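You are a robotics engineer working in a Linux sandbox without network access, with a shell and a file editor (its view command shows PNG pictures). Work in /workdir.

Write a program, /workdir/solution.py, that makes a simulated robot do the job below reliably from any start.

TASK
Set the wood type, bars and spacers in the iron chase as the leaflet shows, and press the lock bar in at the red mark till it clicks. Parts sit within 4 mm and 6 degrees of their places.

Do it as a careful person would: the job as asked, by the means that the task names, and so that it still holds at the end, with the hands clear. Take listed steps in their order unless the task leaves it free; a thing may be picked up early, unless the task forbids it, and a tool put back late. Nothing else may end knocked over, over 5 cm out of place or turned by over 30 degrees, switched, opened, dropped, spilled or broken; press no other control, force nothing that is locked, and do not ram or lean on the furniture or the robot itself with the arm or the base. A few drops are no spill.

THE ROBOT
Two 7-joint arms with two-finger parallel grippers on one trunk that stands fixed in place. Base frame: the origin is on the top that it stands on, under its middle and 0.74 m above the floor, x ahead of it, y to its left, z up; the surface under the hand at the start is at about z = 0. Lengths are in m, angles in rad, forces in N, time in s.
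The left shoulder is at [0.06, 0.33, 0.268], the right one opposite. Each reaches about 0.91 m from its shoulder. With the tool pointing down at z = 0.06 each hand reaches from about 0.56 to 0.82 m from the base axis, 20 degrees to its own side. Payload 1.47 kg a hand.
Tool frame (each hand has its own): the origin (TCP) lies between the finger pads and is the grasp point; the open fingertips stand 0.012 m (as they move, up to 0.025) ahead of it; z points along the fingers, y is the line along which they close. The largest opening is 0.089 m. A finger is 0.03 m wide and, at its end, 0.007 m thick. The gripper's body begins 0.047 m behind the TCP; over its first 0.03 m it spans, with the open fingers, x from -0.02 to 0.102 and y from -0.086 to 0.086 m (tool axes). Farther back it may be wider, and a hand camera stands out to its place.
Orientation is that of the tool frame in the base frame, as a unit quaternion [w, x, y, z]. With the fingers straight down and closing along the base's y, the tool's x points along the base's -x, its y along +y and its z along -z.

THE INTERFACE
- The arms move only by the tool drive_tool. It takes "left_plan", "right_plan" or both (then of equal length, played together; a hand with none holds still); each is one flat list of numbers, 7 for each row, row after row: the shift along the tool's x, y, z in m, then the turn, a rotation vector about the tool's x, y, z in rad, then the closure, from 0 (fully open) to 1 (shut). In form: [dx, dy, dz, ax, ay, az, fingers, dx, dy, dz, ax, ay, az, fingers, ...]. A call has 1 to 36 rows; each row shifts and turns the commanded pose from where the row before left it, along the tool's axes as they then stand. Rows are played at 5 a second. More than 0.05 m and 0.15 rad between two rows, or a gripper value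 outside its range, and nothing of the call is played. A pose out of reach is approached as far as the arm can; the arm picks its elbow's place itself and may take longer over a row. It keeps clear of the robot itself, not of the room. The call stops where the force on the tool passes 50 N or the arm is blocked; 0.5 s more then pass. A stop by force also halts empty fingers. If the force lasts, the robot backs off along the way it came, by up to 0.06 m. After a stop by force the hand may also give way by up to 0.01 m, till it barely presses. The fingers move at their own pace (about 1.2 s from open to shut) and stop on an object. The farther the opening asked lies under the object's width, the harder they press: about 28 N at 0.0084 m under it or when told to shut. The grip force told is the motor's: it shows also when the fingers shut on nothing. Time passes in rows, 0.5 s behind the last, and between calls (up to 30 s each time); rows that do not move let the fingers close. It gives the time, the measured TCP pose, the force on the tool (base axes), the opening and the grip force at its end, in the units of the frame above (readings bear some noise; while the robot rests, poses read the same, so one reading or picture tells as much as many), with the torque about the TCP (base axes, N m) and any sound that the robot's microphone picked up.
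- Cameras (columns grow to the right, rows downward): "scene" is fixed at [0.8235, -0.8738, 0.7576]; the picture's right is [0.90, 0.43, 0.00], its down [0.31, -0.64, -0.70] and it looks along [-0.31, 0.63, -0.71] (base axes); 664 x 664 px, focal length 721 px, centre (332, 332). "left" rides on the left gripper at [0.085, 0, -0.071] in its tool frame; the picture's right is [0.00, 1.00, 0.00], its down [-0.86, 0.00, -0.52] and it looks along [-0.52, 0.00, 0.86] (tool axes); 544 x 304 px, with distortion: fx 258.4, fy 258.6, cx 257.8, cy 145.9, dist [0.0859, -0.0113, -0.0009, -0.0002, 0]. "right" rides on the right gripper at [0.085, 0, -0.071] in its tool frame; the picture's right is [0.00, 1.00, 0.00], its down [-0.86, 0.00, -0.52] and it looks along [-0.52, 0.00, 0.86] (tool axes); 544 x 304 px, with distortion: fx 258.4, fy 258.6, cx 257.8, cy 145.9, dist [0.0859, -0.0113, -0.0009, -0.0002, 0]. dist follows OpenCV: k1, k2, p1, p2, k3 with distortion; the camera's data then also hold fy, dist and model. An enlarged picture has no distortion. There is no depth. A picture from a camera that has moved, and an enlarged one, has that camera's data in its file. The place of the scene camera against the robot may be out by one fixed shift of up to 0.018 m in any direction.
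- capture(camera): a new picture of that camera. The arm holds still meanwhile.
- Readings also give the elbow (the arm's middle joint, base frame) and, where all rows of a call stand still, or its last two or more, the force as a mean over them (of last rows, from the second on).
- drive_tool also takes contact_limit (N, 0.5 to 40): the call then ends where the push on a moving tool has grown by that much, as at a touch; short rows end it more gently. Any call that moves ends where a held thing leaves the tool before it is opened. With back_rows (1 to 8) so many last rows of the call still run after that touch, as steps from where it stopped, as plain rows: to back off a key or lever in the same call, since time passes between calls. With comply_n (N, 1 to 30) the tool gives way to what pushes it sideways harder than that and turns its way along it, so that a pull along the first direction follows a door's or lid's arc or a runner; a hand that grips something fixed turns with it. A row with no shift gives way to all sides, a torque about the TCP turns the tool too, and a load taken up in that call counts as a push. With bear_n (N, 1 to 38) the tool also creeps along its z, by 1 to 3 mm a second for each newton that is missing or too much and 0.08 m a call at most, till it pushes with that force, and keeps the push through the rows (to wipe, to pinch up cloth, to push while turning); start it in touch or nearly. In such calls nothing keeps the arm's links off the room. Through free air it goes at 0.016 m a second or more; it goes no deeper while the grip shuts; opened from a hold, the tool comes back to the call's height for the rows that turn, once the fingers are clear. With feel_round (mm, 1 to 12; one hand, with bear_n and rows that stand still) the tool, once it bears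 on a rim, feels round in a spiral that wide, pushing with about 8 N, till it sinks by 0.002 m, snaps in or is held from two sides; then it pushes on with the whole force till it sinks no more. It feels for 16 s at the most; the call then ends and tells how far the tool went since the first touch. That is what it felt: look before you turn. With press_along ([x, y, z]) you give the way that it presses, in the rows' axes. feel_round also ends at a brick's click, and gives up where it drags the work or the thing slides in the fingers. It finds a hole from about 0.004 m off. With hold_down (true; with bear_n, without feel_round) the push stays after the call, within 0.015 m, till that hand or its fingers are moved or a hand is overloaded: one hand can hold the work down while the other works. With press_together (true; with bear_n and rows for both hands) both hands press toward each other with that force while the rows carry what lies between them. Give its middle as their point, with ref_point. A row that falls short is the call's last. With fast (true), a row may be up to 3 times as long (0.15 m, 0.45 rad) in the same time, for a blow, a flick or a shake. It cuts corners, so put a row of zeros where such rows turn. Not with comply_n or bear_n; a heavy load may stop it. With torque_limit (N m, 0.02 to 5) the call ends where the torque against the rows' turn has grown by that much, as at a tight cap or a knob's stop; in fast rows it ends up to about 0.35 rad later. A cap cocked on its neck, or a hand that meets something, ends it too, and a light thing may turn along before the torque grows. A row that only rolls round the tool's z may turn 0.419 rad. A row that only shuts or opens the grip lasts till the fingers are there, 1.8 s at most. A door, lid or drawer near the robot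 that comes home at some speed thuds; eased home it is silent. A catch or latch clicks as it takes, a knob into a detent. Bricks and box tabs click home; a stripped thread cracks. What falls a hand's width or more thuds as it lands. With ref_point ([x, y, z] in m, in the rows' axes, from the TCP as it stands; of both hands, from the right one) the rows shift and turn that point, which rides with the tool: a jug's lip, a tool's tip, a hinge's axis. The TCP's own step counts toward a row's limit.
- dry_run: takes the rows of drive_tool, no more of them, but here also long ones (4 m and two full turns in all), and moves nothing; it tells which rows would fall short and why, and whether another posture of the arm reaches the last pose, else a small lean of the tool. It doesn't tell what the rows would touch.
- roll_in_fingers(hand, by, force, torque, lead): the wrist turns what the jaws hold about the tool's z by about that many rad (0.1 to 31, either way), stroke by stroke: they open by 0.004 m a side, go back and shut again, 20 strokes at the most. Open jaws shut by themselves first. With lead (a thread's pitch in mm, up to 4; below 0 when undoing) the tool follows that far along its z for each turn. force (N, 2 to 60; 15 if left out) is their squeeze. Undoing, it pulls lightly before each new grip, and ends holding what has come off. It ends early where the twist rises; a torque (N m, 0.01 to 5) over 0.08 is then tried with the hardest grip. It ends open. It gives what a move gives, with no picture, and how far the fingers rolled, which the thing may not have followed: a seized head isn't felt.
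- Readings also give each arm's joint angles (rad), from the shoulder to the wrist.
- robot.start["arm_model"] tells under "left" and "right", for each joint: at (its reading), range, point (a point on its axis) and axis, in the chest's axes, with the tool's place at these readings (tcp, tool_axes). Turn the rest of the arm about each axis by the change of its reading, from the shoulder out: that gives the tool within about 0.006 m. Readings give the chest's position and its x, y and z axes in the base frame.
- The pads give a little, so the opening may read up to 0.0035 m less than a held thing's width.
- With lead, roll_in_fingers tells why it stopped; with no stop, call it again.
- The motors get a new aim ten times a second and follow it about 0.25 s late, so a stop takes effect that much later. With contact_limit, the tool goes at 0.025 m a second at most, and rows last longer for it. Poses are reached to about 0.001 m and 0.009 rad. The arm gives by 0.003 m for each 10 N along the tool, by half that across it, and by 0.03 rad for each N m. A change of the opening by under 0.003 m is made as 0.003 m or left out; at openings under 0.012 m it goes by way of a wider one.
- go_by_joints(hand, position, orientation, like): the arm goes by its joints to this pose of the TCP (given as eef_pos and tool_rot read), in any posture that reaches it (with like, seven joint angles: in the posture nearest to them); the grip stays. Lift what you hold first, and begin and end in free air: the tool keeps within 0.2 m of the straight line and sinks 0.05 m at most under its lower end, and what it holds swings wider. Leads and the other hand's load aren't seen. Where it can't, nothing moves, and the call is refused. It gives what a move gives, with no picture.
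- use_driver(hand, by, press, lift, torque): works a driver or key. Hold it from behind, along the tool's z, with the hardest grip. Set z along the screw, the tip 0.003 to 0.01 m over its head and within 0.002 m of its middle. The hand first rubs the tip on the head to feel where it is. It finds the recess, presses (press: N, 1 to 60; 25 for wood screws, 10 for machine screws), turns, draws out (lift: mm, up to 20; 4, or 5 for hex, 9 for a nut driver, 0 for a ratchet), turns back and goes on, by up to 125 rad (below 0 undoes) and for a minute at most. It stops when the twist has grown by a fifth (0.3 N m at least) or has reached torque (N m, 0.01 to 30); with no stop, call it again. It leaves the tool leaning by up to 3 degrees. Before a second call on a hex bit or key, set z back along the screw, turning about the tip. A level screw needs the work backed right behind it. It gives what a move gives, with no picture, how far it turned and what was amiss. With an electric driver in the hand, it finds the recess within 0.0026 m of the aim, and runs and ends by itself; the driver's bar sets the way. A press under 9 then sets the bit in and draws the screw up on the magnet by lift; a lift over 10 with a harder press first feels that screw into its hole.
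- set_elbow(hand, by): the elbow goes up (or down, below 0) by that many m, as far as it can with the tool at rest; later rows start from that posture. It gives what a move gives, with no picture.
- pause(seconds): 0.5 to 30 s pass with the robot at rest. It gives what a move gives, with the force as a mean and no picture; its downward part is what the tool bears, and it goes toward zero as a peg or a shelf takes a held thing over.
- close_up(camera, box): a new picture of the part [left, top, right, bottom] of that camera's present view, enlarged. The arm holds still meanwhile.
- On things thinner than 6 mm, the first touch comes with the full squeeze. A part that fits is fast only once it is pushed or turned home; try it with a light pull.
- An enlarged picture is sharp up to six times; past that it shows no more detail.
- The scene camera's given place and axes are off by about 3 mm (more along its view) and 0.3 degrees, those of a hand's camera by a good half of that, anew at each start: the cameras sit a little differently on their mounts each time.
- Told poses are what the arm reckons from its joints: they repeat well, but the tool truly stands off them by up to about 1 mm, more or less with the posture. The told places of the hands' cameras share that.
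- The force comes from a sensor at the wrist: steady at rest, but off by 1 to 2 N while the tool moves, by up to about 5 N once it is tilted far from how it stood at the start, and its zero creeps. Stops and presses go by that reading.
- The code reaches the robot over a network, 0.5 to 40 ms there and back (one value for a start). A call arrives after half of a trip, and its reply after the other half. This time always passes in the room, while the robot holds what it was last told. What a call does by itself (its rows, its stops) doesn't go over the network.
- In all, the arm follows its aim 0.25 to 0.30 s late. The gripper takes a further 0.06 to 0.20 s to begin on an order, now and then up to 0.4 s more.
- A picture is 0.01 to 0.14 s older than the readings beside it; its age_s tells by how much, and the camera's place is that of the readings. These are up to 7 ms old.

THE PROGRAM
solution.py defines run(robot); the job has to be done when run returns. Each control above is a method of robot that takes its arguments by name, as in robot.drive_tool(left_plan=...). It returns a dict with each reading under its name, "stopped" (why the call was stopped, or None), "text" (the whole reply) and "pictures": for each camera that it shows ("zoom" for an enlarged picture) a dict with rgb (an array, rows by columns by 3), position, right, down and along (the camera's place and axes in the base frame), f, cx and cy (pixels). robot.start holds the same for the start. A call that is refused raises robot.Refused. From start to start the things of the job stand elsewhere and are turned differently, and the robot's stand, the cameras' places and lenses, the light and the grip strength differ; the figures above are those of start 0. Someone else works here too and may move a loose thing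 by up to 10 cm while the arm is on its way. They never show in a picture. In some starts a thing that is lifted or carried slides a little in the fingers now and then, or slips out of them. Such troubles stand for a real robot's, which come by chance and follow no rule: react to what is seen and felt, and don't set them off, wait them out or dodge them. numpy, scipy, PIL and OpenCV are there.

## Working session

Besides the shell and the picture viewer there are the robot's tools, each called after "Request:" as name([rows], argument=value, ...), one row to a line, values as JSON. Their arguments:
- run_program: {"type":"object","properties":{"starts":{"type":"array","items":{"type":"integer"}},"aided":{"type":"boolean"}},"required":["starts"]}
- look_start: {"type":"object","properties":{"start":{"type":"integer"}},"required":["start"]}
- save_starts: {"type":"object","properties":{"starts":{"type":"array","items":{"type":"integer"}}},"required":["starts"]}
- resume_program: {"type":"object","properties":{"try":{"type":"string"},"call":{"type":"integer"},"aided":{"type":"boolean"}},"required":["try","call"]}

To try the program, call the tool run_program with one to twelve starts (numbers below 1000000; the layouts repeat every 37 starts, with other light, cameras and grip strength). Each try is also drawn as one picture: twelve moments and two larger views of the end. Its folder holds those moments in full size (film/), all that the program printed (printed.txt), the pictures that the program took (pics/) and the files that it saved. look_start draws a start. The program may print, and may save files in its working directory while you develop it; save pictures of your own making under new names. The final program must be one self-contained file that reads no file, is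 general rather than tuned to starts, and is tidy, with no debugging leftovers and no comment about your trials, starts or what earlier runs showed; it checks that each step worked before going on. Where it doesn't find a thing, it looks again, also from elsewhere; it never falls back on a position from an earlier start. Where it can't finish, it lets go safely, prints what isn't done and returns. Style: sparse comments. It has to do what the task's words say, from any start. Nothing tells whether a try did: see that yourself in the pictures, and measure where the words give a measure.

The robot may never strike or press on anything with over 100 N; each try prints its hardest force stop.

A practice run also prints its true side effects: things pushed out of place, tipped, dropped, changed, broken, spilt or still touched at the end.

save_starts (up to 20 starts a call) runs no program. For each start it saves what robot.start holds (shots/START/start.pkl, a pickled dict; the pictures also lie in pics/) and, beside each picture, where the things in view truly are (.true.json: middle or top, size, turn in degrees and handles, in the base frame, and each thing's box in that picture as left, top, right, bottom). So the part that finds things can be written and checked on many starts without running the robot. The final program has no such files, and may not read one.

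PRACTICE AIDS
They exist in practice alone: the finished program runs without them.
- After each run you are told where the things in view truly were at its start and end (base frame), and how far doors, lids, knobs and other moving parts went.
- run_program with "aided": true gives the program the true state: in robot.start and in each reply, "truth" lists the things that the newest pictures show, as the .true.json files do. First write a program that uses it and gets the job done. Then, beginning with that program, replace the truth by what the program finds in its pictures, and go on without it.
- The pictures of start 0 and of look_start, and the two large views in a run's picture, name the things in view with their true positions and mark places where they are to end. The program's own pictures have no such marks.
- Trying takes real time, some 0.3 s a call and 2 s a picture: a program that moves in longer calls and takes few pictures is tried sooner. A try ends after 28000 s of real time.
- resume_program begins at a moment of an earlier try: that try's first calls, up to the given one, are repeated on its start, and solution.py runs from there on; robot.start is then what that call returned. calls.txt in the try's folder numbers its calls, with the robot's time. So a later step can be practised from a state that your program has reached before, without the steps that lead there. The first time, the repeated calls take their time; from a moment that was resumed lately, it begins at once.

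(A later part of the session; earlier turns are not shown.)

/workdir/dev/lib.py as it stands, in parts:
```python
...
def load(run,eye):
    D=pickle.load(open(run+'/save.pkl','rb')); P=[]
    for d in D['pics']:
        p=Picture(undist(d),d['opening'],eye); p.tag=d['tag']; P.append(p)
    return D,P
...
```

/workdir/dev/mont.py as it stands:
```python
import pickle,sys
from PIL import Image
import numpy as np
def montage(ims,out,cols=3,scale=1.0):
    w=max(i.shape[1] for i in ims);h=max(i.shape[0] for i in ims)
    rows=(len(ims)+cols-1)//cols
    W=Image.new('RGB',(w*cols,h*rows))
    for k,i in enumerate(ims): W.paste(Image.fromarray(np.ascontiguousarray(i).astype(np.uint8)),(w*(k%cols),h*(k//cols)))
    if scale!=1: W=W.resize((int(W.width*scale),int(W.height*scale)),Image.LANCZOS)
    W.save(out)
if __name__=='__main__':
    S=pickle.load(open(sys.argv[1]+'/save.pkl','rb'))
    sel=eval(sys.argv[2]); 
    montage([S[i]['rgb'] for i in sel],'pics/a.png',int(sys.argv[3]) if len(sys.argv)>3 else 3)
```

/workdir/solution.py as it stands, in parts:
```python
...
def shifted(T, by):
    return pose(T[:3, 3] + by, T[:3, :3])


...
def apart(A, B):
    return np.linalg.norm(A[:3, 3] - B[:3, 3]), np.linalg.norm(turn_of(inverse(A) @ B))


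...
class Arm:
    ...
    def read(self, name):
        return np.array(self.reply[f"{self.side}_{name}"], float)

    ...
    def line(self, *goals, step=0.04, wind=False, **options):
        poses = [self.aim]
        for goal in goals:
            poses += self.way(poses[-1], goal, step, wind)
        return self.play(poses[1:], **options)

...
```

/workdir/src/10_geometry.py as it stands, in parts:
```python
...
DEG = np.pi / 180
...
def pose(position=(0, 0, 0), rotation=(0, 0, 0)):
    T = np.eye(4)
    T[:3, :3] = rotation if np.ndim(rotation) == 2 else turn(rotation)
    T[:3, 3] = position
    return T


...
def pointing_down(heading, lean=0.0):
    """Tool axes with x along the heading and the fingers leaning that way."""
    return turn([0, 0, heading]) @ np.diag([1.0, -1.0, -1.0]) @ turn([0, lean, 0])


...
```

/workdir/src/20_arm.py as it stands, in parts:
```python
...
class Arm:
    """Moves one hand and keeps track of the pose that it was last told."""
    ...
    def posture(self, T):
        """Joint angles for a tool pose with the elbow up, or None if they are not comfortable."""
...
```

```bash
cd /workdir; cat dev/f4.py; cat dev/e6.py; cat dev/lib.py; cat dev/d1.py
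```

```text
from lib import *
cal=pickle.load(open('dev/cal.pkl','rb'))
def fingertips(opening,X=15.7):
    y,z,rows=opening/2,tip_ahead(opening),[]
    for side in (-1,1):
        both=(UP,-UP)
        rows+=edge(np.array([-11*MM,side*y,z]),np.array([11*MM,side*y,z]),np.array([0,side,0]),both,DARKER,0.7)
        rows+=edge(np.array([X*MM,side*(y+3*MM),z]),np.array([X*MM,side*(y+6*MM),z]),np.array([-1,0,0]),both,DARKER,0.15)
    return Shape([],rows)
def cal3(eye,P,F,T,wf,frot=.3):
    for reach in (3,2,1.5,1,.8,.6,.6,.6):
        firm=np.r_[0,0,0,0,.1,.1,.1,frot,frot,frot]
        rows=[np.c_[np.diag(firm),-firm*np.r_[0,0,0,0,eye.offset[:3,3],turn_of(eye.offset)]]]
        for p in P:
            X,g,o,c=edges_seen(p,CHASE,T,min(reach,1.5)*MM); way,ray=g@p.camera[:3,:3],apply(inverse(p.camera),X)
            rows.append(np.c_[g,np.cross(X-T[:3,3],g)[:,2],-way,np.cross(way,ray),o]*trust(o,c,reach*MM)[:,None])
        RF=[]
        for p in F:
            X,g,o,c=edges_seen(p,FT,p.tool,reach*MM); way,ray=g@p.camera[:3,:3],apply(inverse(p.camera),X)
            rows.append(wf*np.c_[np.zeros((len(o),4)),-way,np.cross(way,ray),o]*trust(o,c,reach*MM)[:,None]); Xt=apply(inverse(p.tool),X); fr=Xt[:,0]>.014
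            RF.append([np.median(o[~fr])*1e3,np.median(o[fr])*1e3])
        rows=np.vstack(rows); x=np.linalg.lstsq(rows[:,:-1],rows[:,-1],rcond=None)[0]
        T=pose(T[:3,3]+x[:3],turn(x[3]*UP)@T[:3,:3]); eye.offset=eye.offset@pose(x[4:7],x[7:10])
    return T,[edges_seen(p,CHASE,T,0.0006) for p in P],np.array(RF)
if __name__=='__main__':
  out={}
  for run in RUNS:
    eye=Eye(); D,P=load(run,eye); Q=[p for p in P if p.tag in('calz',) or p is P[11]]; Q=[Q[i] for i in (0,1,2,3,5)]
    F=[P[20],P[21]]; FT=fingertips(D['pics'][20]['opening'])
    for p in F: p.free=np.ones_like(p.free)
    for wf in (0,3):
        C,eye.offset=cal[run]
        if wf==0:
            src=open('dev/c3.py').read(); exec(src[src.index('def cal2'):src.index('for run in RUNS')]); T,k,R=cal2(eye,Q,C,100,100,.3); RF=np.zeros(1)
        else: T,R,RF=cal3(eye,Q,F,C,wf)
        print(run[-7:],T[:3,3]*1e3,'%.2f'%(heading_of(T)/DEG),'tool',CAMERA_MOUNT[:3,:3]@eye.offset[:3,3]*1e3,turn_of(eye.offset)/DEG,np.array([np.sqrt((w*o**2).sum()/w.sum())*1e3 for _,_,o,w in R]),RF.ravel())
    out[run]=(T,eye.offset)
  pickle.dump(out,open('dev/cal2.pkl','wb'))
import pickle
def run(robot):
    L=Arm(robot,'left'); A=Arm(robot,'right'); SAVE=[]

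    L.line(shifted(L.aim,[0,0,0.42-L.aim[2,3]]),pose([0.33,0.36,0.42],L.aim[:3,:3]))
    truth={}
    def note(r):
        for t in r.get('truth',[]): truth[(t['name'],tuple(np.round(t['centre'],2)))]=t
    note(robot.start)
    def keep(tag,r,cam):
        d=dict(r['pictures'][cam]); d['tag']=tag; d['tool']=A.measured; d['opening']=A.opening; d['q']=A.read('joint angles'); d['truth']=r.get('truth'); SAVE.append(d); note(r)
    def station(eye,heading,lean):
        R=pointing_down(heading*DEG,lean*DEG); T=pose(np.array(eye)-R@CAMERA_MOUNT[:3,3],R)
        q=A.posture(T)
        if q is None: print('no posture',eye,heading,lean); return False
        A.line(T,wind=True)
        return True
    def zoom(tag,P,half):
        C=A.measured@CAMERA_MOUNT; c=apply(inverse(C),P); u=np.array([257.8,145.9])+258.4*c[:2]/c[2]; h=258.4*half/c[2]
        b=[max(0,u[0]-h*1.77),max(0,u[1]-h),min(544,u[0]+h*1.77),min(304,u[1]+h)]
        keep(tag,robot.close_up(camera='right',box=[int(x) for x in b]),'zoom')
    station([0.55,-0.33,0.52],0,20); keep('over',robot.capture(camera='right'),'right')
    t=[t for t in robot.start['truth'] if t['name']=='furniture bar' and t['centre'][0]>0.55][0]
    ch=[t for t in truth.values() if 'chase' in t['name']]
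    # rough chase place from the red mark
    d=SAVE[0]; X,Y=np.meshgrid(np.arange(0.38,0.70,0.002),np.arange(-0.50,-0.2,0.002)); P=np.stack([X,Y,0*X+0.02],-1)-d['position']
    u=(d['cx']+d['f']*(P@d['right'])/(P@d['along'])).astype(np.float32); v=(d['cy']+d['f']*(P@d['down'])/(P@d['along'])).astype(np.float32)
    g=cv2.remap(d['rgb'],u,v,cv2.INTER_LINEAR).astype(np.float32)[...,0]
    k=np.zeros((161,161),np.float32); yy,xx=np.mgrid[-80:81,-80:81]*2.0; a=np.maximum(np.abs(xx-yy)/2**.5-89,np.abs(xx+yy)/2**.5-95); k[(a<0)&(a>-14)]=-1; k[(a>0)&(a<14)]=1; k[k>0]/=k[k>0].sum(); k[k<0]/=-k[k<0].sum()
    s=cv2.filter2D(g,-1,k); i=np.unravel_index(s.argmax(),s.shape); C=pose([X[i],Y[i],0],[0,0,-np.pi/4])
    for h,lean,dist in ((-45,0,0.24),(135,0,0.24),(45,0,0.30),(-120,0,0.32),(0,31,0.36),(-45,0,0.16)):
        R=pointing_down(h*DEG,lean*DEG); ax=R@CAMERA_MOUNT[:3,:3]@unit(np.array([0,-0.1,1]))
        if station(C[:3,3]+[0,0,0.027]-ax*dist,h,lean):
            keep('cal',robot.capture(camera='right'),'right')
            if dist>0.2: zoom('calz',C[:3,3]+[0,0,0.027],0.10)
    for uv,h,lean in (((0.30,0.02),20,35),((0.15,-0.1),-45,35),((0.28,-0.14),10,35),((-0.25,0.08),45,20),((-0.12,-0.05),-45,10),((-0.36,0.03),100,10)):
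        if station(apply(C,[*uv,0.33]),h,lean):
            keep('sur',robot.capture(camera='right'),'right')
            for b in ([20,0,280,146],[264,0,524,146],[20,110,280,256],[264,110,524,256]): keep('surz',robot.close_up(camera='right',box=b),'zoom')
    pickle.dump(dict(pics=SAVE,truth=list(truth.values()),chase=C),open('save.pkl','wb'))
import sys,glob,pickle,time,json; sys.path.insert(0,'/workdir/dev')
from mont import montage
for _f in sorted(glob.glob('/workdir/src/*.py')): exec(compile(open(_f).read(),_f,'exec'))
np.set_printoptions(precision=2,suppress=True,linewidth=200)
RUNS=sorted(glob.glob('/workdir/runs/00[89]_start*'),key=lambda r:int(r.split('start')[1]))
def undist(d):
    if 'dist' not in d: return d
    K=np.array([[d['f'],0,d['cx']-.5],[0,d['fy'],d['cy']-.5],[0,0,1]]); K2=K.copy(); K2[1,1]=d['f']
    e=dict(d); e['rgb']=cv2.undistort(d['rgb'],K,np.array(d['dist']),None,K2); return e
def load(run,eye):
    D=pickle.load(open(run+'/save.pkl','rb')); P=[]
    for d in D['pics']:
        p=Picture(undist(d),d['opening'],eye); p.tag=d['tag']; P.append(p)
    return D,P
def dots(im,px,col,s=1):
    for u in px:
        if np.all(np.abs(u)<5000): cv2.circle(im,(int((u[0]+.5)*s*16-8),int((u[1]+.5)*s*16-8)),10,col,-1,cv2.LINE_AA,4)
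def big(p,s=1): return cv2.resize(p.rgb,None,fx=s,fy=s,interpolation=cv2.INTER_CUBIC).copy()
def kind_of(t):
    n=t['name']
    return KINDS[n[-1].upper()] if 'letter' in n else KINDS['spacer'] if 'spacer' in n else KINDS['lock'] if 'lock' in n else KINDS['bar'] if 'bar' in n else None
def truth_pose(t): return pose(t['centre'],[0,0,t['yaw']*DEG])
def draw(im,p,shape,T,col=(0,255,0),s=1,others=()):
    X,g,o,w=edges_seen(p,shape,T,0.001,others)
    if len(X): dots(im,p.pixels(X),col,s)
from lib import *
cal=pickle.load(open('dev/cal2.pkl','rb')); fits=pickle.load(open('dev/fits.pkl','rb'))
def report(parts,ref):
    used=set(); sc=[]
    for n,T,s,t in ref:
        m=[p for p in parts if np.linalg.norm(p.place-T[:3,3])<0.012]
        if not m: print('   MISS',n,T[:3,3],t); continue
        p=m[0]; used.add(p); a=apart(p.T,T)[1]
        if p.kind.two_way: a=min(a,apart(p.T@HALF_TURN,T)[1])
        sc.append(p.score)
        if p.kind.name!=n or a>5*DEG or apart(p.T,T)[0]>.004 or p.score<.62: print('   OFF',n,p.kind.name,(p.place-T[:3,3])*1e3,'%.0f deg'%(a/DEG),'tilt',t,'%.2f'%p.score)
    for p in parts:
        if p not in used: print('   FALSE',p.kind.name,p.place,'tilt %.0f'%(tilt_of(p.T)/DEG),'%.2f'%p.score)
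    return sc
if __name__=='__main__':
  for run in RUNS:
    eye=Eye(); D,P=load(run,eye); C,eye.offset=cal[run]; eye.balance(P[0]); t=time.time()
    V=[p for p in P if p.tag=='sur']
    parts=find_parts(V,apply(C,[0,0,.015]),0.5,moved(C,WALLS),lambda x:apply(inverse(C),x)[...,1]<0.17)
    print(run[-7:],len(parts),'%.1fs'%(time.time()-t)); sc=report(parts,fits[run]); print('      min %.2f med %.2f'%(min(sc),np.median(sc)))
```

```bash
cd /workdir; cat stats.py | head -30; cat dev/mont.py; ls runs/008_start0 runs/009_start16
```

```text
import json,pickle,numpy as np
for s in range(20):
    st=pickle.load(open(f'shots/{s}/start.pkl','rb'))
    T={}
    for c in ['scene','left','right']:
        for t in json.load(open(f'shots/{s}/pics/000_{c}.true.json'))['things']:
            T[(t['name'],tuple(t['centre']))]=t
    p=st['pictures']
    print(s,len(T),'L',st['left_eef_pos'],st['left_tool_rot'],'R',st['right_eef_pos'],st['right_tool_rot'],'cam',p['scene']['position'],p['scene']['f'],p['scene']['rgb'].shape,p['right']['f'],p['right']['rgb'].shape,p['right']['cx'],p['right']['cy'],p['right'].get('dist'), st['chest position'], st['arm_model']['right']['point'][0])
    print('   ',' '.join(f"{t['name'].split()[-1] if 'lock' not in t['name'] else 'LOCK'}({t['centre'][0]:.2f},{t['centre'][1]:.2f},{t['foot_top_z'][0]:.3f},{t['yaw']:.0f},t{t['tilt']})" for t in T.values()))
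    if s<6: print('   ',[ (t['name'][-3:],t['size']) for t in T.values()])
import pickle,sys
from PIL import Image
import numpy as np
def montage(ims,out,cols=3,scale=1.0):
    w=max(i.shape[1] for i in ims);h=max(i.shape[0] for i in ims)
    rows=(len(ims)+cols-1)//cols
    W=Image.new('RGB',(w*cols,h*rows))
    for k,i in enumerate(ims): W.paste(Image.fromarray(np.ascontiguousarray(i).astype(np.uint8)),(w*(k%cols),h*(k//cols)))
    if scale!=1: W=W.resize((int(W.width*scale),int(W.height*scale)),Image.LANCZOS)
    W.save(out)
if __name__=='__main__':
    S=pickle.load(open(sys.argv[1]+'/save.pkl','rb'))
    sel=eval(sys.argv[2]); 
    montage([S[i]['rgb'] for i in sel],'pics/a.png',int(sys.argv[3]) if len(sys.argv)>3 else 3)
runs/008_start0:
calls.txt
film
film.png
pics
printed.txt
save.pkl
solution.py

runs/009_start16:
calls.txt
film
film.png
pics
printed.txt
save.pkl
solution.py
```

View /workdir/start0/pics/000_scene.png

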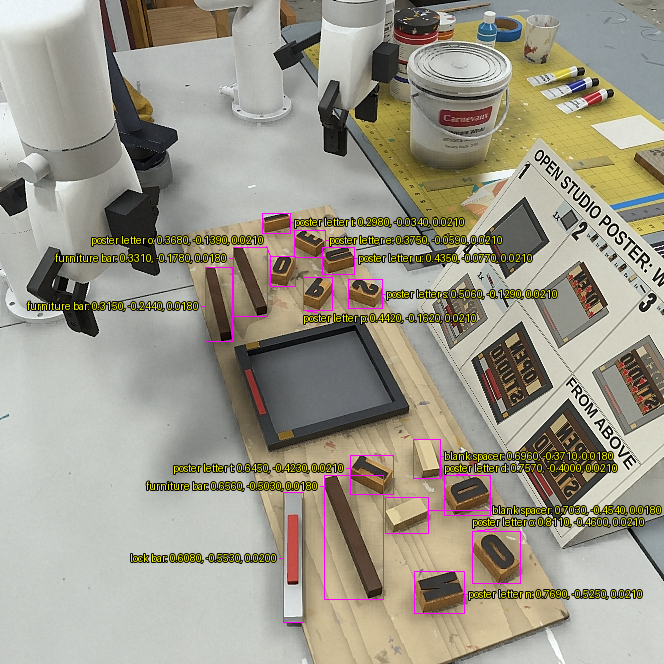

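```bash
cd /workdir; python3 stats.py | grep '^    [A-Za-z]' | cut -c1-700 | head -22; cat runs/009_start16/calls.txt | head -20; python3 - <<'E'
import json
print(json.load(open('/workdir/shots/0/pics/000_scene.true.json'))['things'][0])
E
```

```text
    bar(0.33,-0.18,0.009,-45,t0) spacer(0.70,-0.37,0.009,-145,t0) o(0.81,-0.46,0.009,-123,t0) p(0.44,-0.16,0.009,179,t0) e(0.38,-0.06,0.009,-102,t0) n(0.77,-0.53,0.009,-48,t0) spacer(0.70,-0.45,0.009,-39,t0) bar(0.66,-0.50,0.009,-45,t0) s(0.51,-0.13,0.009,88,t0) t(0.65,-0.42,0.009,84,t0) u(0.43,-0.08,0.009,-41,t0) d(0.76,-0.40,0.009,-42,t0) i(0.30,-0.03,0.009,137,t0) o(0.37,-0.14,0.009,-168,t0) bar(0.32,-0.24,0.009,131,t0) LOCK(0.61,-0.55,0.009,-62,t0)
    bar(0.37,-0.21,0.009,-45,t0) spacer(0.74,-0.39,0.009,-47,t0) o(0.84,-0.48,0.009,-53,t0) p(0.46,-0.21,0.009,-45,t0) e(0.38,-0.04,0.009,91,t0) n(0.81,-0.54,0.009,-152,t0) spacer(0.74,-0.49,0.009,-39,t0) bar(0.69,-0.54,0.009,-45,t0) s(0.50,-0.12,0.009,171,t0) t(0.69,-0.44,0.009,-45,t0) u(0.44,-0.08,0.009,176,t0) d(0.79,-0.43,0.009,-42,t0) i(0.39,-0.13,0.009,-59,t0) o(0.42,-0.17,0.009,-45,t0) bar(0.32,-0.27,0.009,-77,t0) LOCK(0.65,-0.63,0.000,-67,t11)
    bar(0.33,-0.25,0.009,-45,t0) spacer(0.67,-0.41,0.009,-22,t0) o(0.82,-0.55,0.009,51,t0) p(0.44,-0.29,0.009,120,t0) e(0.35,-0.04,0.009,17,t0) n(0.79,-0.59,0.009,-123,t0) spacer(0.70,-0.53,0.009,-39,t0) bar(0.66,-0.56,0.009,128,t0) s(0.48,-0.20,0.009,-47,t0) t(0.66,-0.48,0.009,-45,t0) u(0.31,-0.10,0.009,97,t0) d(0.77,-0.48,0.009,-67,t0) i(0.31,-0.18,0.009,47,t0) o(0.39,-0.22,0.009,29,t0) bar(0.29,-0.28,0.009,-45,t0) LOCK(0.62,-0.61,0.009,-45,t0)
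    bar(0.33,-0.18,0.009,-45,t0) spacer(0.68,-0.33,0.009,141,t0) o(0.83,-0.54,0.009,-135,t0) p(0.43,-0.18,0.009,-45,t0) e(0.40,-0.02,0.009,-92,t0) n(0.77,-0.49,0.009,-117,t0) spacer(0.70,-0.45,0.009,-39,t0) bar(0.66,-0.50,0.009,-45,t0) s(0.50,-0.14,0.009,-172,t0) t(0.66,-0.41,0.009,-45,t0) u(0.25,-0.08,0.009,9,t0) d(0.76,-0.40,0.009,-42,t0) i(0.33,-0.08,0.009,-45,t0) o(0.38,-0.13,0.009,-45,t0) bar(0.29,-0.21,0.009,-45,t0) LOCK(0.62,-0.57,0.009,-64,t0)
    bar(0.31,-0.16,0.009,138,t0) spacer(0.71,-0.35,0.009,-47,t0) o(0.81,-0.45,0.009,-53,t0) p(0.43,-0.18,0.009,-45,t0) e(0.37,-0.02,0.009,-48,t0) n(0.76,-0.50,0.009,166,t0) spacer(0.70,-0.45,0.009,-39,t0) bar(0.66,-0.50,0.009,-45,t0) s(0.49,-0.11,0.009,153,t0) t(0.66,-0.41,0.009,-45,t0) u(0.43,-0.08,0.009,-41,t0) d(0.76,-0.40,0.009,-42,t0) i(0.28,-0.05,0.009,-96,t0) o(0.40,-0.12,0.009,-151,t0) bar(0.29,-0.21,0.009,-45,t0) LOCK(0.56,-0.53,0.000,-178,t8)
    bar(0.33,-0.18,0.009,-45,t0) spacer(0.71,-0.35,0.009,-47,t0) o(0.82,-0.50,0.009,-49,t0) p(0.43,-0.17,0.009,161,t0) e(0.37,-0.06,0.009,117,t0) n(0.79,-0.59,0.009,-80,t0) spacer(0.71,-0.47,0.009,-19,t0) bar(0.66,-0.50,0.009,-45,t0) s(0.48,-0.10,0.009,142,t0) t(0.66,-0.41,0.009,-45,t0) u(0.43,-0.08,0.009,-41,t0) d(0.76,-0.40,0.009,-42,t0) i(0.32,-0.11,0.009,38,t0) o(0.38,-0.13,0.009,-45,t0) bar(0.26,-0.22,0.009,-38,t0) LOCK(0.60,-0.55,0.009,102,t0)
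    bar(0.33,-0.18,0.009,-45,t0) spacer(0.71,-0.35,0.009,-47,t0) o(0.85,-0.50,0.009,-36,t0) p(0.47,-0.18,0.009,-134,t0) e(0.39,-0.03,0.009,-47,t0) n(0.77,-0.57,0.009,-41,t0) spacer(0.70,-0.45,0.009,-39,t0) bar(0.66,-0.50,0.009,-45,t0) s(0.48,-0.12,0.009,-47,t0) t(0.66,-0.41,0.009,-45,t0) u(0.43,-0.08,0.009,-41,t0) d(0.74,-0.40,0.009,102,t0) i(0.31,-0.06,0.009,27,t0) o(0.37,-0.12,0.009,35,t0) bar(0.25,-0.22,0.000,-72,t13) LOCK(0.62,-0.54,0.009,-45,t0)
    bar(0.29,-0.15,0.009,137,t0) spacer(0.68,-0.33,0.009,161,t0) o(0.88,-0.46,0.000,-5,t21) p(0.44,-0.21,0.009,165,t0) e(0.32,-0.04,0.009,130,t0) n(0.75,-0.50,0.009,-44,t0) spacer(0.71,-0.47,0.009,68,t0) bar(0.64,-0.47,0.009,-40,t0) s(0.49,-0.15,0.009,45,t0) t(0.66,-0.41,0.009,-45,t0) u(0.37,-0.05,0.009,47,t0) d(0.76,-0.40,0.009,-42,t0) i(0.33,-0.08,0.009,-45,t0) o(0.36,-0.14,0.009,125,t0) bar(0.29,-0.21,0.009,-45,t0) LOCK(0.59,-0.56,0.000,-173,t7)
    bar(0.33,-0.18,0.009,-45,t0) spacer(0.71,-0.32,0.009,-133,t0) o(0.89,-0.47,0.000,109,t19) p(0.46,-0.19,0.009,149,t0) e(0.39,-0.05,0.009,127,t0) n(0.85,-0.55,0.000,88,t18) spacer(0.70,-0.47,0.009,-35,t0) bar(0.66,-0.50,0.009,-45,t0) s(0.53,-0.15,0.009,41,t0) t(0.65,-0.38,0.009,-98,t0) u(0.45,-0.12,0.009,-145,t0) d(0.76,-0.40,0.009,-42,t0) i(0.31,-0.08,0.009,52,t0) o(0.38,-0.13,0.009,-45,t0) bar(0.29,-0.21,0.009,-45,t0) LOCK(0.66,-0.63,0.000,-64,t16)
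    bar(0.33,-0.25,0.009,-45,t0) spacer(0.71,-0.44,0.009,-99,t0) o(0.81,-0.52,0.009,-53,t0) p(0.45,-0.25,0.009,56,t0) e(0.40,-0.08,0.009,121,t0) n(0.75,-0.57,0.009,-44,t0) spacer(0.70,-0.53,0.009,-39,t0) bar(0.66,-0.57,0.009,-45,t0) s(0.50,-0.23,0.009,65,t0) t(0.66,-0.48,0.009,-45,t0) u(0.45,-0.15,0.009,155,t0) d(0.76,-0.47,0.009,-42,t0) i(0.32,-0.07,0.009,-176,t0) o(0.38,-0.20,0.009,-45,t0) bar(0.31,-0.33,0.009,-71,t0) LOCK(0.62,-0.61,0.009,-45,t0)
    bar(0.30,-0.21,0.009,-45,t0) spacer(0.67,-0.39,0.009,-47,t0) o(0.78,-0.47,0.009,-158,t0) p(0.39,-0.24,0.009,103,t0) n(0.72,-0.56,0.009,142,t0) spacer(0.67,-0.49,0.009,-39,t0) bar(0.62,-0.54,0.009,-45,t0) s(0.43,-0.18,0.009,179,t0) t(0.62,-0.44,0.009,-45,t0) u(0.41,-0.11,0.009,87,t0) d(0.72,-0.43,0.009,-42,t0) i(0.30,-0.14,0.009,-52,t0) o(0.34,-0.17,0.009,-45,t0) bar(0.24,-0.28,0.000,168,t11) LOCK(0.58,-0.57,0.009,-45,t0) chase(0.48,-0.35,0.009,-45,t0)
    bar(0.33,-0.25,0.009,-45,t0) spacer(0.68,-0.39,0.009,-48,t0) o(0.85,-0.57,0.009,61,t0) p(0.43,-0.25,0.009,-45,t0) e(0.38,-0.08,0.009,144,t0) n(0.77,-0.62,0.009,-76,t0) spacer(0.72,-0.53,0.009,-83,t0) bar(0.66,-0.57,0.009,-45,t0) s(0.48,-0.20,0.009,-47,t0) t(0.64,-0.49,0.009,88,t0) u(0.40,-0.16,0.009,-147,t0) d(0.74,-0.46,0.009,176,t0) i(0.32,-0.11,0.009,80,t0) o(0.37,-0.22,0.009,172,t0) bar(0.31,-0.34,0.009,167,t0) LOCK(0.65,-0.64,0.009,-45,t0)
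    bar(0.33,-0.18,0.009,-45,t0) spacer(0.71,-0.35,0.009,-47,t0) o(0.89,-0.46,0.000,-40,t21) p(0.43,-0.18,0.009,-45,t0) e(0.39,-0.03,0.009,-47,t0) n(0.77,-0.58,0.009,-3,t0) spacer(0.70,-0.47,0.009,-1,t0) bar(0.66,-0.50,0.009,-45,t0) s(0.48,-0.12,0.009,-47,t0) t(0.64,-0.37,0.009,-40,t0) u(0.41,-0.09,0.009,-130,t0) d(0.76,-0.40,0.009,-42,t0) i(0.32,-0.04,0.009,156,t0) o(0.35,-0.13,0.009,-150,t0) bar(0.29,-0.21,0.009,-45,t0) LOCK(0.60,-0.56,0.009,97,t0)
    bar(0.33,-0.18,0.009,-45,t0) spacer(0.71,-0.33,0.009,-103,t0) o(0.86,-0.46,0.009,-26,t0) p(0.46,-0.19,0.009,135,t0) e(0.41,-0.04,0.009,-85,t0) n(0.83,-0.53,0.009,37,t0) spacer(0.70,-0.44,0.009,83,t0) bar(0.66,-0.50,0.009,-45,t0) s(0.45,-0.10,0.009,125,t0) t(0.66,-0.41,0.009,-45,t0) u(0.26,-0.09,0.009,149,t0) d(0.76,-0.39,0.009,-141,t0) i(0.33,-0.11,0.009,123,t0) o(0.38,-0.13,0.009,-45,t0) bar(0.29,-0.21,0.009,-45,t0) LOCK(0.62,-0.54,0.009,-45,t0)
    bar(0.33,-0.18,0.009,-45,t0) spacer(0.69,-0.31,0.009,-150,t0) o(0.86,-0.48,0.009,-156,t0) p(0.41,-0.17,0.009,-33,t0) e(0.37,-0.02,0.009,95,t0) n(0.77,-0.54,0.009,-97,t0) spacer(0.71,-0.45,0.009,-24,t0) bar(0.66,-0.50,0.009,-45,t0) s(0.49,-0.14,0.009,-44,t0) t(0.65,-0.42,0.009,-134,t0) u(0.24,-0.09,0.009,-174,t0) d(0.76,-0.40,0.009,-42,t0) i(0.33,-0.08,0.009,-45,t0) o(0.35,-0.13,0.009,177,t0) bar(0.29,-0.21,0.009,-45,t0) LOCK(0.58,-0.52,0.009,-29,t0)
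    bar(0.33,-0.18,0.009,-45,t0) spacer(0.70,-0.33,0.009,-3,t0) o(0.86,-0.48,0.009,92,t0) p(0.40,-0.18,0.009,160,t0) e(0.39,-0.03,0.009,-47,t0) n(0.76,-0.58,0.009,18,t0) spacer(0.70,-0.43,0.009,24,t0) bar(0.66,-0.50,0.009,-45,t0) s(0.48,-0.15,0.009,-82,t0) t(0.66,-0.41,0.009,-45,t0) u(0.43,-0.09,0.009,161,t0) d(0.76,-0.40,0.009,-42,t0) i(0.31,-0.04,0.009,-2,t0) o(0.38,-0.13,0.009,-45,t0) bar(0.29,-0.21,0.009,-45,t0) LOCK(0.61,-0.57,0.009,-13,t0)
    bar(0.30,-0.21,0.009,-45,t0) spacer(0.66,-0.36,0.009,-136,t0) o(0.83,-0.49,0.009,-58,t0) p(0.40,-0.23,0.009,-99,t0) n(0.78,-0.56,0.009,-17,t0) spacer(0.67,-0.49,0.009,-39,t0) bar(0.62,-0.54,0.009,-45,t0) s(0.47,-0.18,0.009,116,t0) t(0.59,-0.44,0.009,-110,t0) u(0.23,-0.02,0.000,173,t90) d(0.72,-0.44,0.009,159,t0) i(0.23,-0.11,0.009,40,t0) o(0.36,-0.18,0.009,-101,t0) bar(0.26,-0.28,0.009,-60,t0) LOCK(0.58,-0.57,0.009,-45,t0) chase(0.48,-0.35,0.009,-45,t0)
    bar(0.40,-0.25,0.009,-45,t0) spacer(0.74,-0.41,0.009,-93,t0) o(0.89,-0.52,0.009,-122,t0) p(0.49,-0.23,0.009,-74,t0) e(0.40,-0.05,0.009,134,t0) n(0.83,-0.60,0.009,-29,t0) spacer(0.75,-0.52,0.009,-53,t0) bar(0.73,-0.57,0.009,-45,t0) s(0.54,-0.20,0.009,-138,t0) t(0.72,-0.48,0.009,-45,t0) u(0.44,-0.10,0.009,131,t0) d(0.83,-0.47,0.009,-42,t0) i(0.34,-0.12,0.009,-32,t0) o(0.42,-0.17,0.009,-161,t0) bar(0.33,-0.30,0.000,-71,t12) LOCK(0.67,-0.59,0.009,-35,t0)
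    bar(0.33,-0.25,0.009,-45,t0) spacer(0.71,-0.42,0.009,-47,t0) o(0.81,-0.52,0.009,-53,t0) p(0.46,-0.26,0.009,-139,t0) e(0.34,-0.05,0.009,-158,t0) n(0.75,-0.59,0.009,-56,t0) spacer(0.70,-0.54,0.009,-66,t0) bar(0.66,-0.57,0.009,-45,t0) s(0.45,-0.17,0.009,138,t0) t(0.66,-0.48,0.009,-45,t0) u(0.29,-0.13,0.009,139,t0) d(0.75,-0.46,0.009,124,t0) i(0.37,-0.13,0.009,144,t0) o(0.38,-0.20,0.009,-45,t0) bar(0.27,-0.31,0.009,169,t0) LOCK(0.62,-0.61,0.009,-45,t0)
    bar(0.33,-0.25,0.009,-45,t0) spacer(0.67,-0.43,0.009,21,t0) o(0.85,-0.55,0.009,-79,t0) p(0.43,-0.25,0.009,-45,t0) e(0.38,-0.08,0.009,36,t0) n(0.79,-0.59,0.009,-124,t0) spacer(0.67,-0.52,0.009,-81,t0) bar(0.66,-0.57,0.009,-45,t0) s(0.48,-0.22,0.009,-86,t0) t(0.61,-0.47,0.009,128,t0) u(0.44,-0.16,0.009,-150,t0) d(0.76,-0.47,0.009,-42,t0) i(0.32,-0.13,0.009,53,t0) o(0.38,-0.20,0.009,-45,t0) bar(0.29,-0.28,0.009,-45,t0) LOCK(0.62,-0.61,0.009,-45,t0)
1 3.9 s drive_tool
2 9.8 s drive_tool
3 9.8 s capture
4 12.2 s drive_tool
5 12.2 s capture
6 12.2 s close_up
7 17.7 s drive_tool
8 17.7 s capture
9 17.7 s close_up
10 20.9 s drive_tool
11 20.9 s capture
12 21.0 s close_up
13 26.1 s drive_tool
14 26.1 s capture
15 26.1 s close_up
16 30.8 s drive_tool
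17 30.8 s capture
18 30.9 s close_up
19 33.6 s drive_tool
20 33.6 s capture
{'name': 'furniture bar', 'centre': [0.331, -0.178, 0.018], 'size': [0.148, 0.016, 0.017], 'yaw': -45.0, 'tilt': 0, 'foot_top_z': [0.009, 0.026], 'box': [233, 247, 267, 316]}
```

```bash
cd /workdir; python3 - <<'E'
import sys; sys.path.insert(0,'dev')
from mont import montage
from PIL import Image
import numpy as np
ims=[np.array(Image.open(f'shots/{s}/pics/000_scene.png').convert('RGB'))[150:,130:] for s in (1,2,5,9,11,13,14,15,18)]
montage(ims,'pics/a.png',3,0.9)
E
```

```text
(no output)
```

View /workdir/pics/a.png

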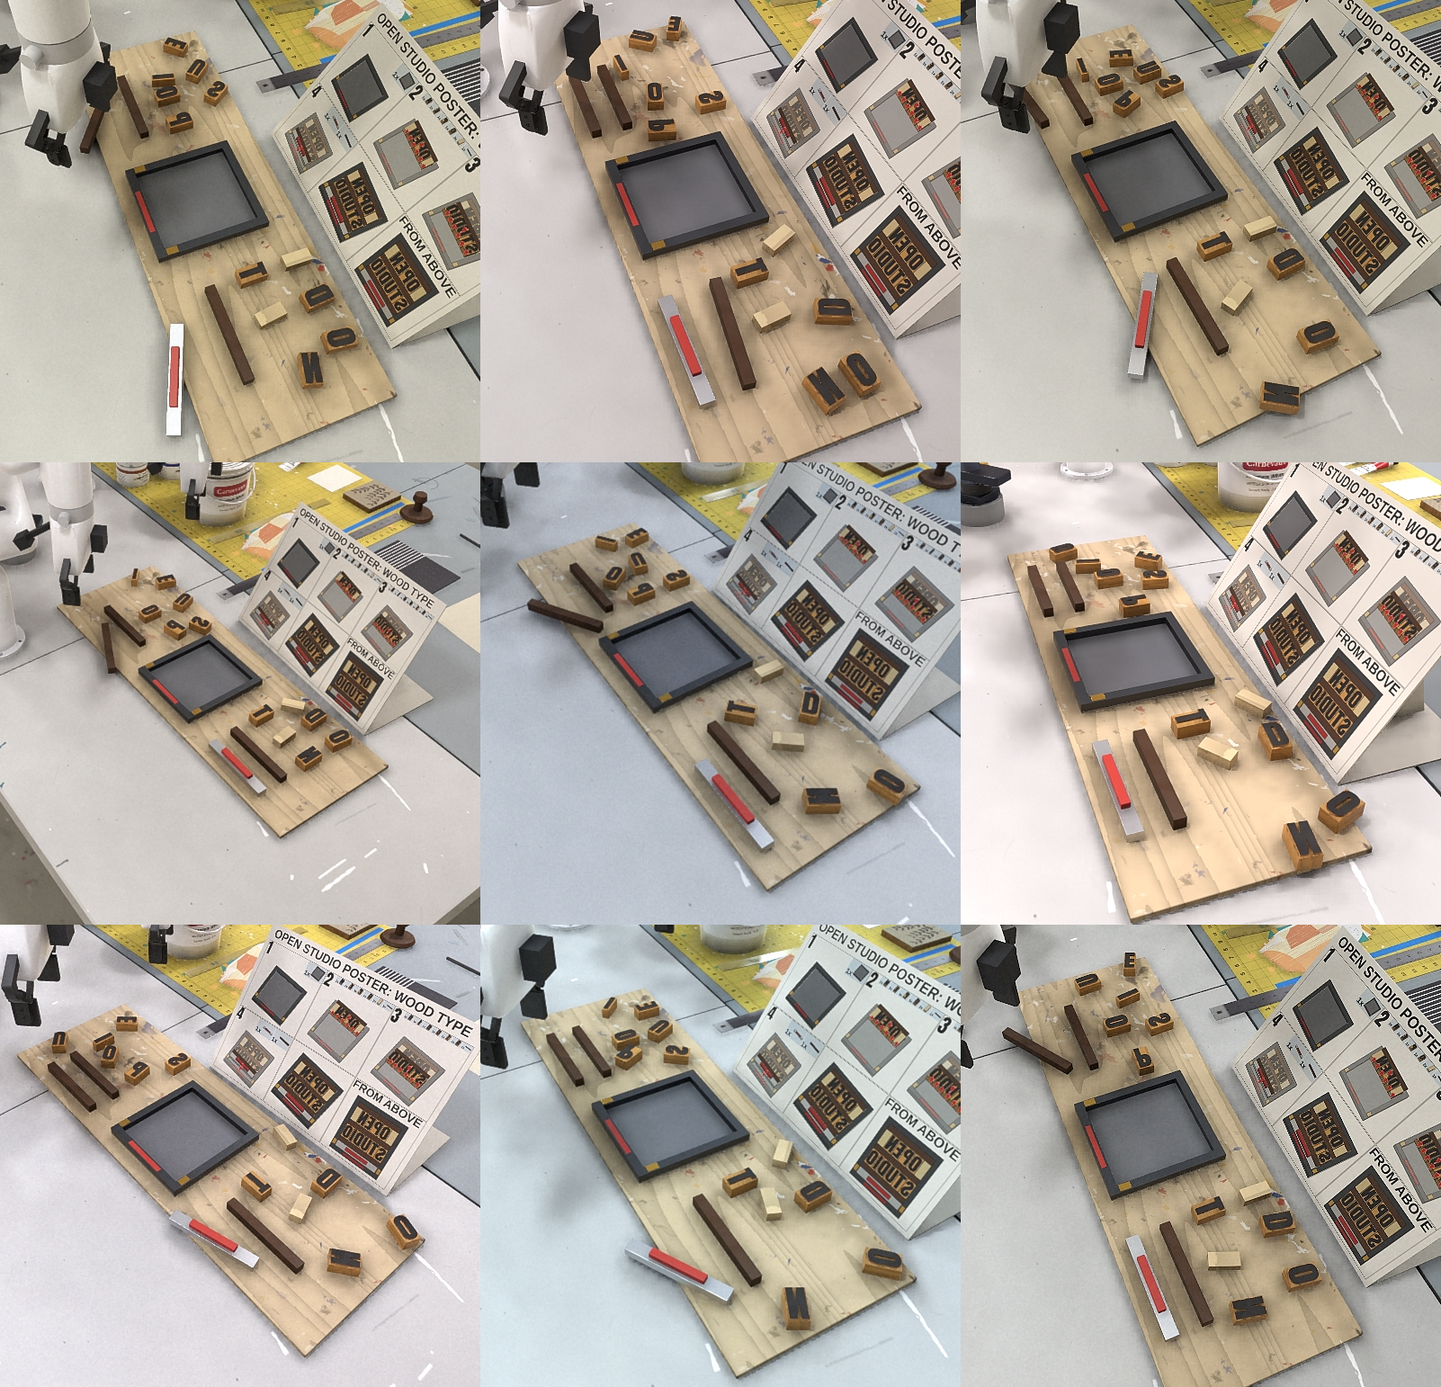

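```bash
cd /workdir; cat > dev/r1.py <<'E'
from lib import *
class R: pass
r=R(); r.start=pickle.load(open('shots/0/start.pkl','rb')); A=Arm(r,'right')
print(A.limits); print(A.points); print({k:(v if not isinstance(v,dict) else '...') for k,v in r.start['pictures']['right'].items() if k!='rgb'})
for lean in (-45,-30,-15,0,15,30,45,55):
    ok=[d for d in np.arange(0.1,1.0,0.01) if A.posture(pose([0.06+d,-0.33,0.04],pointing_down(0,lean*DEG))) is not None]
    print(lean,min(ok),max(ok),A.posture(pose([0.06+min(ok),-0.33,0.04],pointing_down(0,lean*DEG))))
E
python3 dev/r1.py; grep -n "dry_run" -r dev/*.py | head -5; ls runs/00[2-7]*/printed.txt; grep -h -i -m6 "short\|reach" runs/00[2-7]*/printed.txt | cut -c1-400 | head -20
```

```text
[[-3.05  3.05]
 [-2.02  2.06]
 [-3.05  3.05]
 [-0.05  3.16]
 [-3.05  3.05]
 [-1.66  3.11]
 [-3.05  3.05]]
[[ 0.06 -0.33  0.27]
 [ 0.06 -0.33  0.27]
 [ 0.01 -0.23  0.54]
 [ 0.05 -0.25  0.56]
 [ 0.34 -0.46  0.53]
 [ 0.34 -0.46  0.53]
 [ 0.39 -0.51  0.43]]
{'position': array([ 0.31, -0.51,  0.36]), 'right': array([0., 1., 0.]), 'down': array([ 0.86, -0.  ,  0.51]), 'along': array([ 0.51,  0.  , -0.86]), 'f': 258.4, 'cx': 257.8, 'cy': 145.9, 'fy': 258.6, 'dist': array([ 0.09, -0.01, -0.  , -0.  ,  0.  ]), 'model': 'radial', 'age_s': 0.041}
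-45 0.11 0.5199999999999998 [ 0.   -0.04  0.    2.83  0.    1.14  0.  ]
-30 0.16999999999999998 0.5799999999999997 [ 0.   -0.15  0.    2.84  0.    0.98  0.  ]
-15 0.23999999999999994 0.6499999999999997 [ 0.   -0.17  0.    2.83  0.    0.74  0.  ]
0 0.30999999999999994 0.7199999999999996 [ 0.   -0.11  0.    2.82  0.    0.43  0.  ]
15 0.4999999999999998 0.7799999999999997 [-0.    0.31  0.    2.37 -0.    0.2   0.  ]
30 0.7299999999999996 0.8299999999999996 [-0.    0.85  0.    1.56 -0.    0.2   0.  ]
45 0.8599999999999995 0.8599999999999995 [-0.    1.39  0.    0.72 -0.    0.25  0.  ]
runs/002_start0/printed.txt
runs/003_start0/printed.txt
runs/004_start0/printed.txt
runs/005_start0/printed.txt
runs/006_start0/printed.txt
runs/007_start0/printed.txtTraceback (most recent call last):
  File "/workdir/dev/r1.py", line 7, in <module>
    print(lean,min(ok),max(ok),A.posture(pose([0.06+min(ok),-0.33,0.04],pointing_down(0,lean*DEG))))
               ~~~^^^^
ValueError: min() iterable argument is empty
```

```bash
cd /workdir; cat > dev/e7.py <<'E'
def run(robot):
    np.set_printoptions(precision=2,suppress=True,linewidth=200)
    L=Arm(robot,'left'); A=Arm(robot,'right')
    L.line(shifted(L.aim,[0,0,0.42-L.aim[2,3]]),pose([0.33,0.36,0.42],L.aim[:3,:3]))
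    def go(d,az,z,h,lean):
        T=pose([0.06+d*np.cos(az*DEG),-0.33+d*np.sin(az*DEG),z],pointing_down((az+h)*DEG,lean*DEG))
        t0=A.reply['clock']; s=A.line(T,wind=True); e=apart(A.measured,T)
        print(d,az,z,h,lean,'|',A.reply['stopped'],'%.1fmm %.1fdeg %.1fs'%(e[0]*1e3,e[1]/DEG,A.reply['clock']-t0),A.read('joint angles'),A.read('elbow'),A.posture(T) is not None)
    go(0.35,-30,0.1,0,0)
    for d in (0.30,0.27,0.24,0.22,0.20,0.18): go(d,-30,0.05,0,0)
    go(0.3,-30,0.05,-60,0)
    for d in (0.24,0.21,0.19): go(d,-30,0.05,-60,0)
    go(0.3,-30,0.05,120,0)
    for d in (0.24,0.21,0.19): go(d,-30,0.05,120,0)
    print(A.reply['text'])
    go(0.5,-45,0.1,0,0)
    go(0.7,-45,0.06,0,10)
    go(0.8,-45,0.06,0,30)
    go(0.85,-45,0.05,0,45)
    go(0.87,-45,0.05,0,55)
    go(0.88,-45,0.05,0,55)
    go(0.82,-45,0.05,45,50)
    go(0.84,-45,0.05,45,55)
    go(0.82,-45,0.05,-45,50)
    go(0.6,-45,0.1,0,45)
    go(0.6,-45,0.05,90,45)
    go(0.5,-45,0.1,0,0)
    r=robot.close_up(camera='right',box=[0,0,544,304]); d=r['pictures']['zoom']; print(d['rgb'].shape,{k:v for k,v in d.items() if k!='rgb'})
    r=robot.close_up(camera='right',box=[100,50,300,250]); d=r['pictures']['zoom']; print(d['rgb'].shape,{k:v for k,v in d.items() if k!='rgb'})
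    r=robot.dry_run(right_plan=[-0.0,0.0,-0.05,0,0,0,0, 0.7,0,0,0,0,0,0]); print(r)
E
cat src/*.py dev/e7.py > solution.py
```

```text
(no output)
```

Request:
run_program(starts=[0])

```text
start 0: the program ran to its end; ended at 62 s after 31 calls; force stops 0; side effects: none; picture: runs/010_start0/film.png
truly, at the start (base frame, m): furniture bar middle [0.331, -0.178, 0.018], turned -45.0 degrees; blank spacer middle [0.696, -0.371, 0.018], turned -145.0 degrees; poster letter o middle [0.811, -0.46, 0.021], turned -123.0 degrees; poster letter p middle [0.442, -0.162, 0.021], turned 179.0 degrees; poster letter e middle [0.375, -0.059, 0.021], turned -102.0 degrees; poster letter n middle [0.769, -0.525, 0.021], turned -48.0 degrees; blank spacer middle [0.703, -0.454, 0.018], turned -39.0 degrees; furniture bar middle [0.656, -0.503, 0.018], turned -45.0 degrees; poster letter s middle [0.506, -0.129, 0.021], turned 88.0 degrees; poster letter t middle [0.645, -0.423, 0.021], turned 84.0 degrees; poster letter u middle [0.435, -0.077, 0.021], turned -41.0 degrees; poster letter d middle [0.757, -0.4, 0.021], turned -42.0 degrees; poster letter i middle [0.298, -0.034, 0.021], turned 137.0 degrees; poster letter o middle [0.368, -0.139, 0.021], turned -168.0 degrees; furniture bar middle [0.315, -0.244, 0.018], turned 131.0 degrees; lock bar middle [0.608, -0.553, 0.02], turned -62.0 degrees
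truly, at the end (base frame, m): furniture bar middle [0.331, -0.178, 0.018], turned -45.0 degrees; blank spacer middle [0.696, -0.371, 0.018], turned -145.0 degrees; poster letter o middle [0.811, -0.46, 0.021], turned -123.0 degrees; poster letter p middle [0.442, -0.162, 0.021], turned 179.0 degrees; poster letter e middle [0.375, -0.059, 0.021], turned -102.0 degrees; poster letter n middle [0.769, -0.525, 0.021], turned -48.0 degrees; blank spacer middle [0.703, -0.454, 0.018], turned -39.0 degrees; furniture bar middle [0.656, -0.503, 0.018], turned -45.0 degrees; poster letter s middle [0.506, -0.129, 0.021], turned 88.0 degrees; poster letter t middle [0.645, -0.423, 0.021], turned 84.0 degrees; poster letter u middle [0.435, -0.077, 0.021], turned -41.0 degrees; poster letter d middle [0.757, -0.4, 0.021], turned -42.0 degrees; poster letter i middle [0.298, -0.034, 0.021], turned 137.0 degrees; poster letter o middle [0.368, -0.139, 0.021], turned -168.0 degrees; furniture bar middle [0.315, -0.244, 0.018], turned 131.0 degrees; lock bar middle [0.608, -0.553, 0.02], turned -62.0 degrees
[0.0, 0.02, 0.0]
right_grip_width: 0.0888
right_finger_force: 0.1
right_joint angles: [0.305, -1.361, -1.292, 3.103, -1.285, 1.375, -1.302]
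right_elbow: [-0.1949, -0.4631, 0.3429]
right joints allow a turn about the tool's z of: [4.538, -1.745]
chest position: [-0.0001, -0.0001, 0.268]
chest axes: [[1.0, 0.0, 0.0], [0.0, 1.0, 0.0], [0.0, 0.0, 1.0]]
0.5 -45 0.1 0 0 | None 1.6mm 0.2deg 4.3s [ 1.18 -0.94 -1.73  2.01 -1.02  1.19  0.67] [ 0.02 -0.57  0.44] True
0.7 -45 0.06 0 10 | None 0.2mm 0.4deg 1.8s [ 1.73 -1.23 -2.    1.23 -1.17  1.16  0.49] [ 0.15 -0.6   0.35] True
0.8 -45 0.06 0 30 | None 1.1mm 0.3deg 1.1s [ 1.86 -1.37 -2.07  0.99 -1.36  0.82  0.51] [ 0.19 -0.6   0.3 ] True
0.85 -45 0.05 0 45 | None 1.4mm 0.2deg 1.2s [ 1.97 -1.51 -2.13  0.78 -1.53  0.52  0.58] [ 0.21 -0.58  0.26] False
0.87 -45 0.05 0 55 | None 0.2mm 0.1deg 1.1s [ 2.06 -1.62 -2.16  0.56 -1.62  0.32  0.63] [ 0.23 -0.57  0.22] False
0.88 -45 0.05 0 55 | None 1.2mm 0.4deg 2.0s [ 2.3  -1.64 -2.91  0.36 -0.39  0.19  0.15] [ 0.26 -0.54  0.2 ] False
0.82 -45 0.05 45 50 | None 0.4mm 0.2deg 3.0s [ 1.83 -1.57 -1.96  0.78 -0.55  0.65 -1.02] [ 0.18 -0.6   0.25] True
0.84 -45 0.05 45 55 | None 4.0mm 0.1deg 1.6s [ 2.03 -1.58 -2.23  0.49 -0.01  0.71 -1.3 ] [ 0.23 -0.57  0.23] False
0.82 -45 0.05 -45 50 | None 4.0mm 0.5deg 5.1s [ 2.4  -1.33 -2.91  0.7  -1.26  0.85  1.59] [ 0.29 -0.52  0.29] True
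0.6 -45 0.1 0 45 | None 0.4mm 0.2deg 2.9s [ 1.65 -0.53 -2.51  2.01 -2.23  0.15  1.92] [ 0.11 -0.51  0.5 ] False
0.6 -45 0.05 90 45 | None 0.3mm 0.3deg 4.8s [ 1.27 -1.5  -1.78  1.48 -0.67  1.16 -1.45] [ 0.02 -0.63  0.28] True
0.5 -45 0.1 0 0 | None 1.2mm 0.3deg 4.4s [ 1.31 -0.58 -2.    2.06 -0.66  0.93  0.47] [ 0.06 -0.52  0.5 ] True
(307, 544, 3) {'position': array([ 0.47, -0.74,  0.17]), 'right': array([-0.71, -0.7 , -0.  ]), 'down': array([-0.6 ,  0.61,  0.52]), 'along': array([-0.36,  0.37, -0.85]), 'f': 268.4, 'cx': 259.5, 'cy': 147.4, 'age_s': 0.019}
(307, 544, 3) {'position': array([ 0.47, -0.74,  0.17]), 'right': array([-0.71, -0.7 , -0.  ]), 'down': array([-0.6 ,  0.61,  0.52]), 'along': array([-0.36,  0.37, -0.86]), 'f': 403.0, 'cx': 358.7, 'cy': 147.2, 'age_s': 0.035}
{'stopped': None, 'text': 'right hand would fall short: row 2 (row 2: the arm is stretched; short by 0.489 m and 0.0 rad; no clear posture reaches the last pose from here)', 'right hand would fall short': 'row 2 (row 2: the arm is stretched; short by 0.489 m and 0.0 rad; no clear posture reaches the last pose from here)', 'pictures': {}}
```

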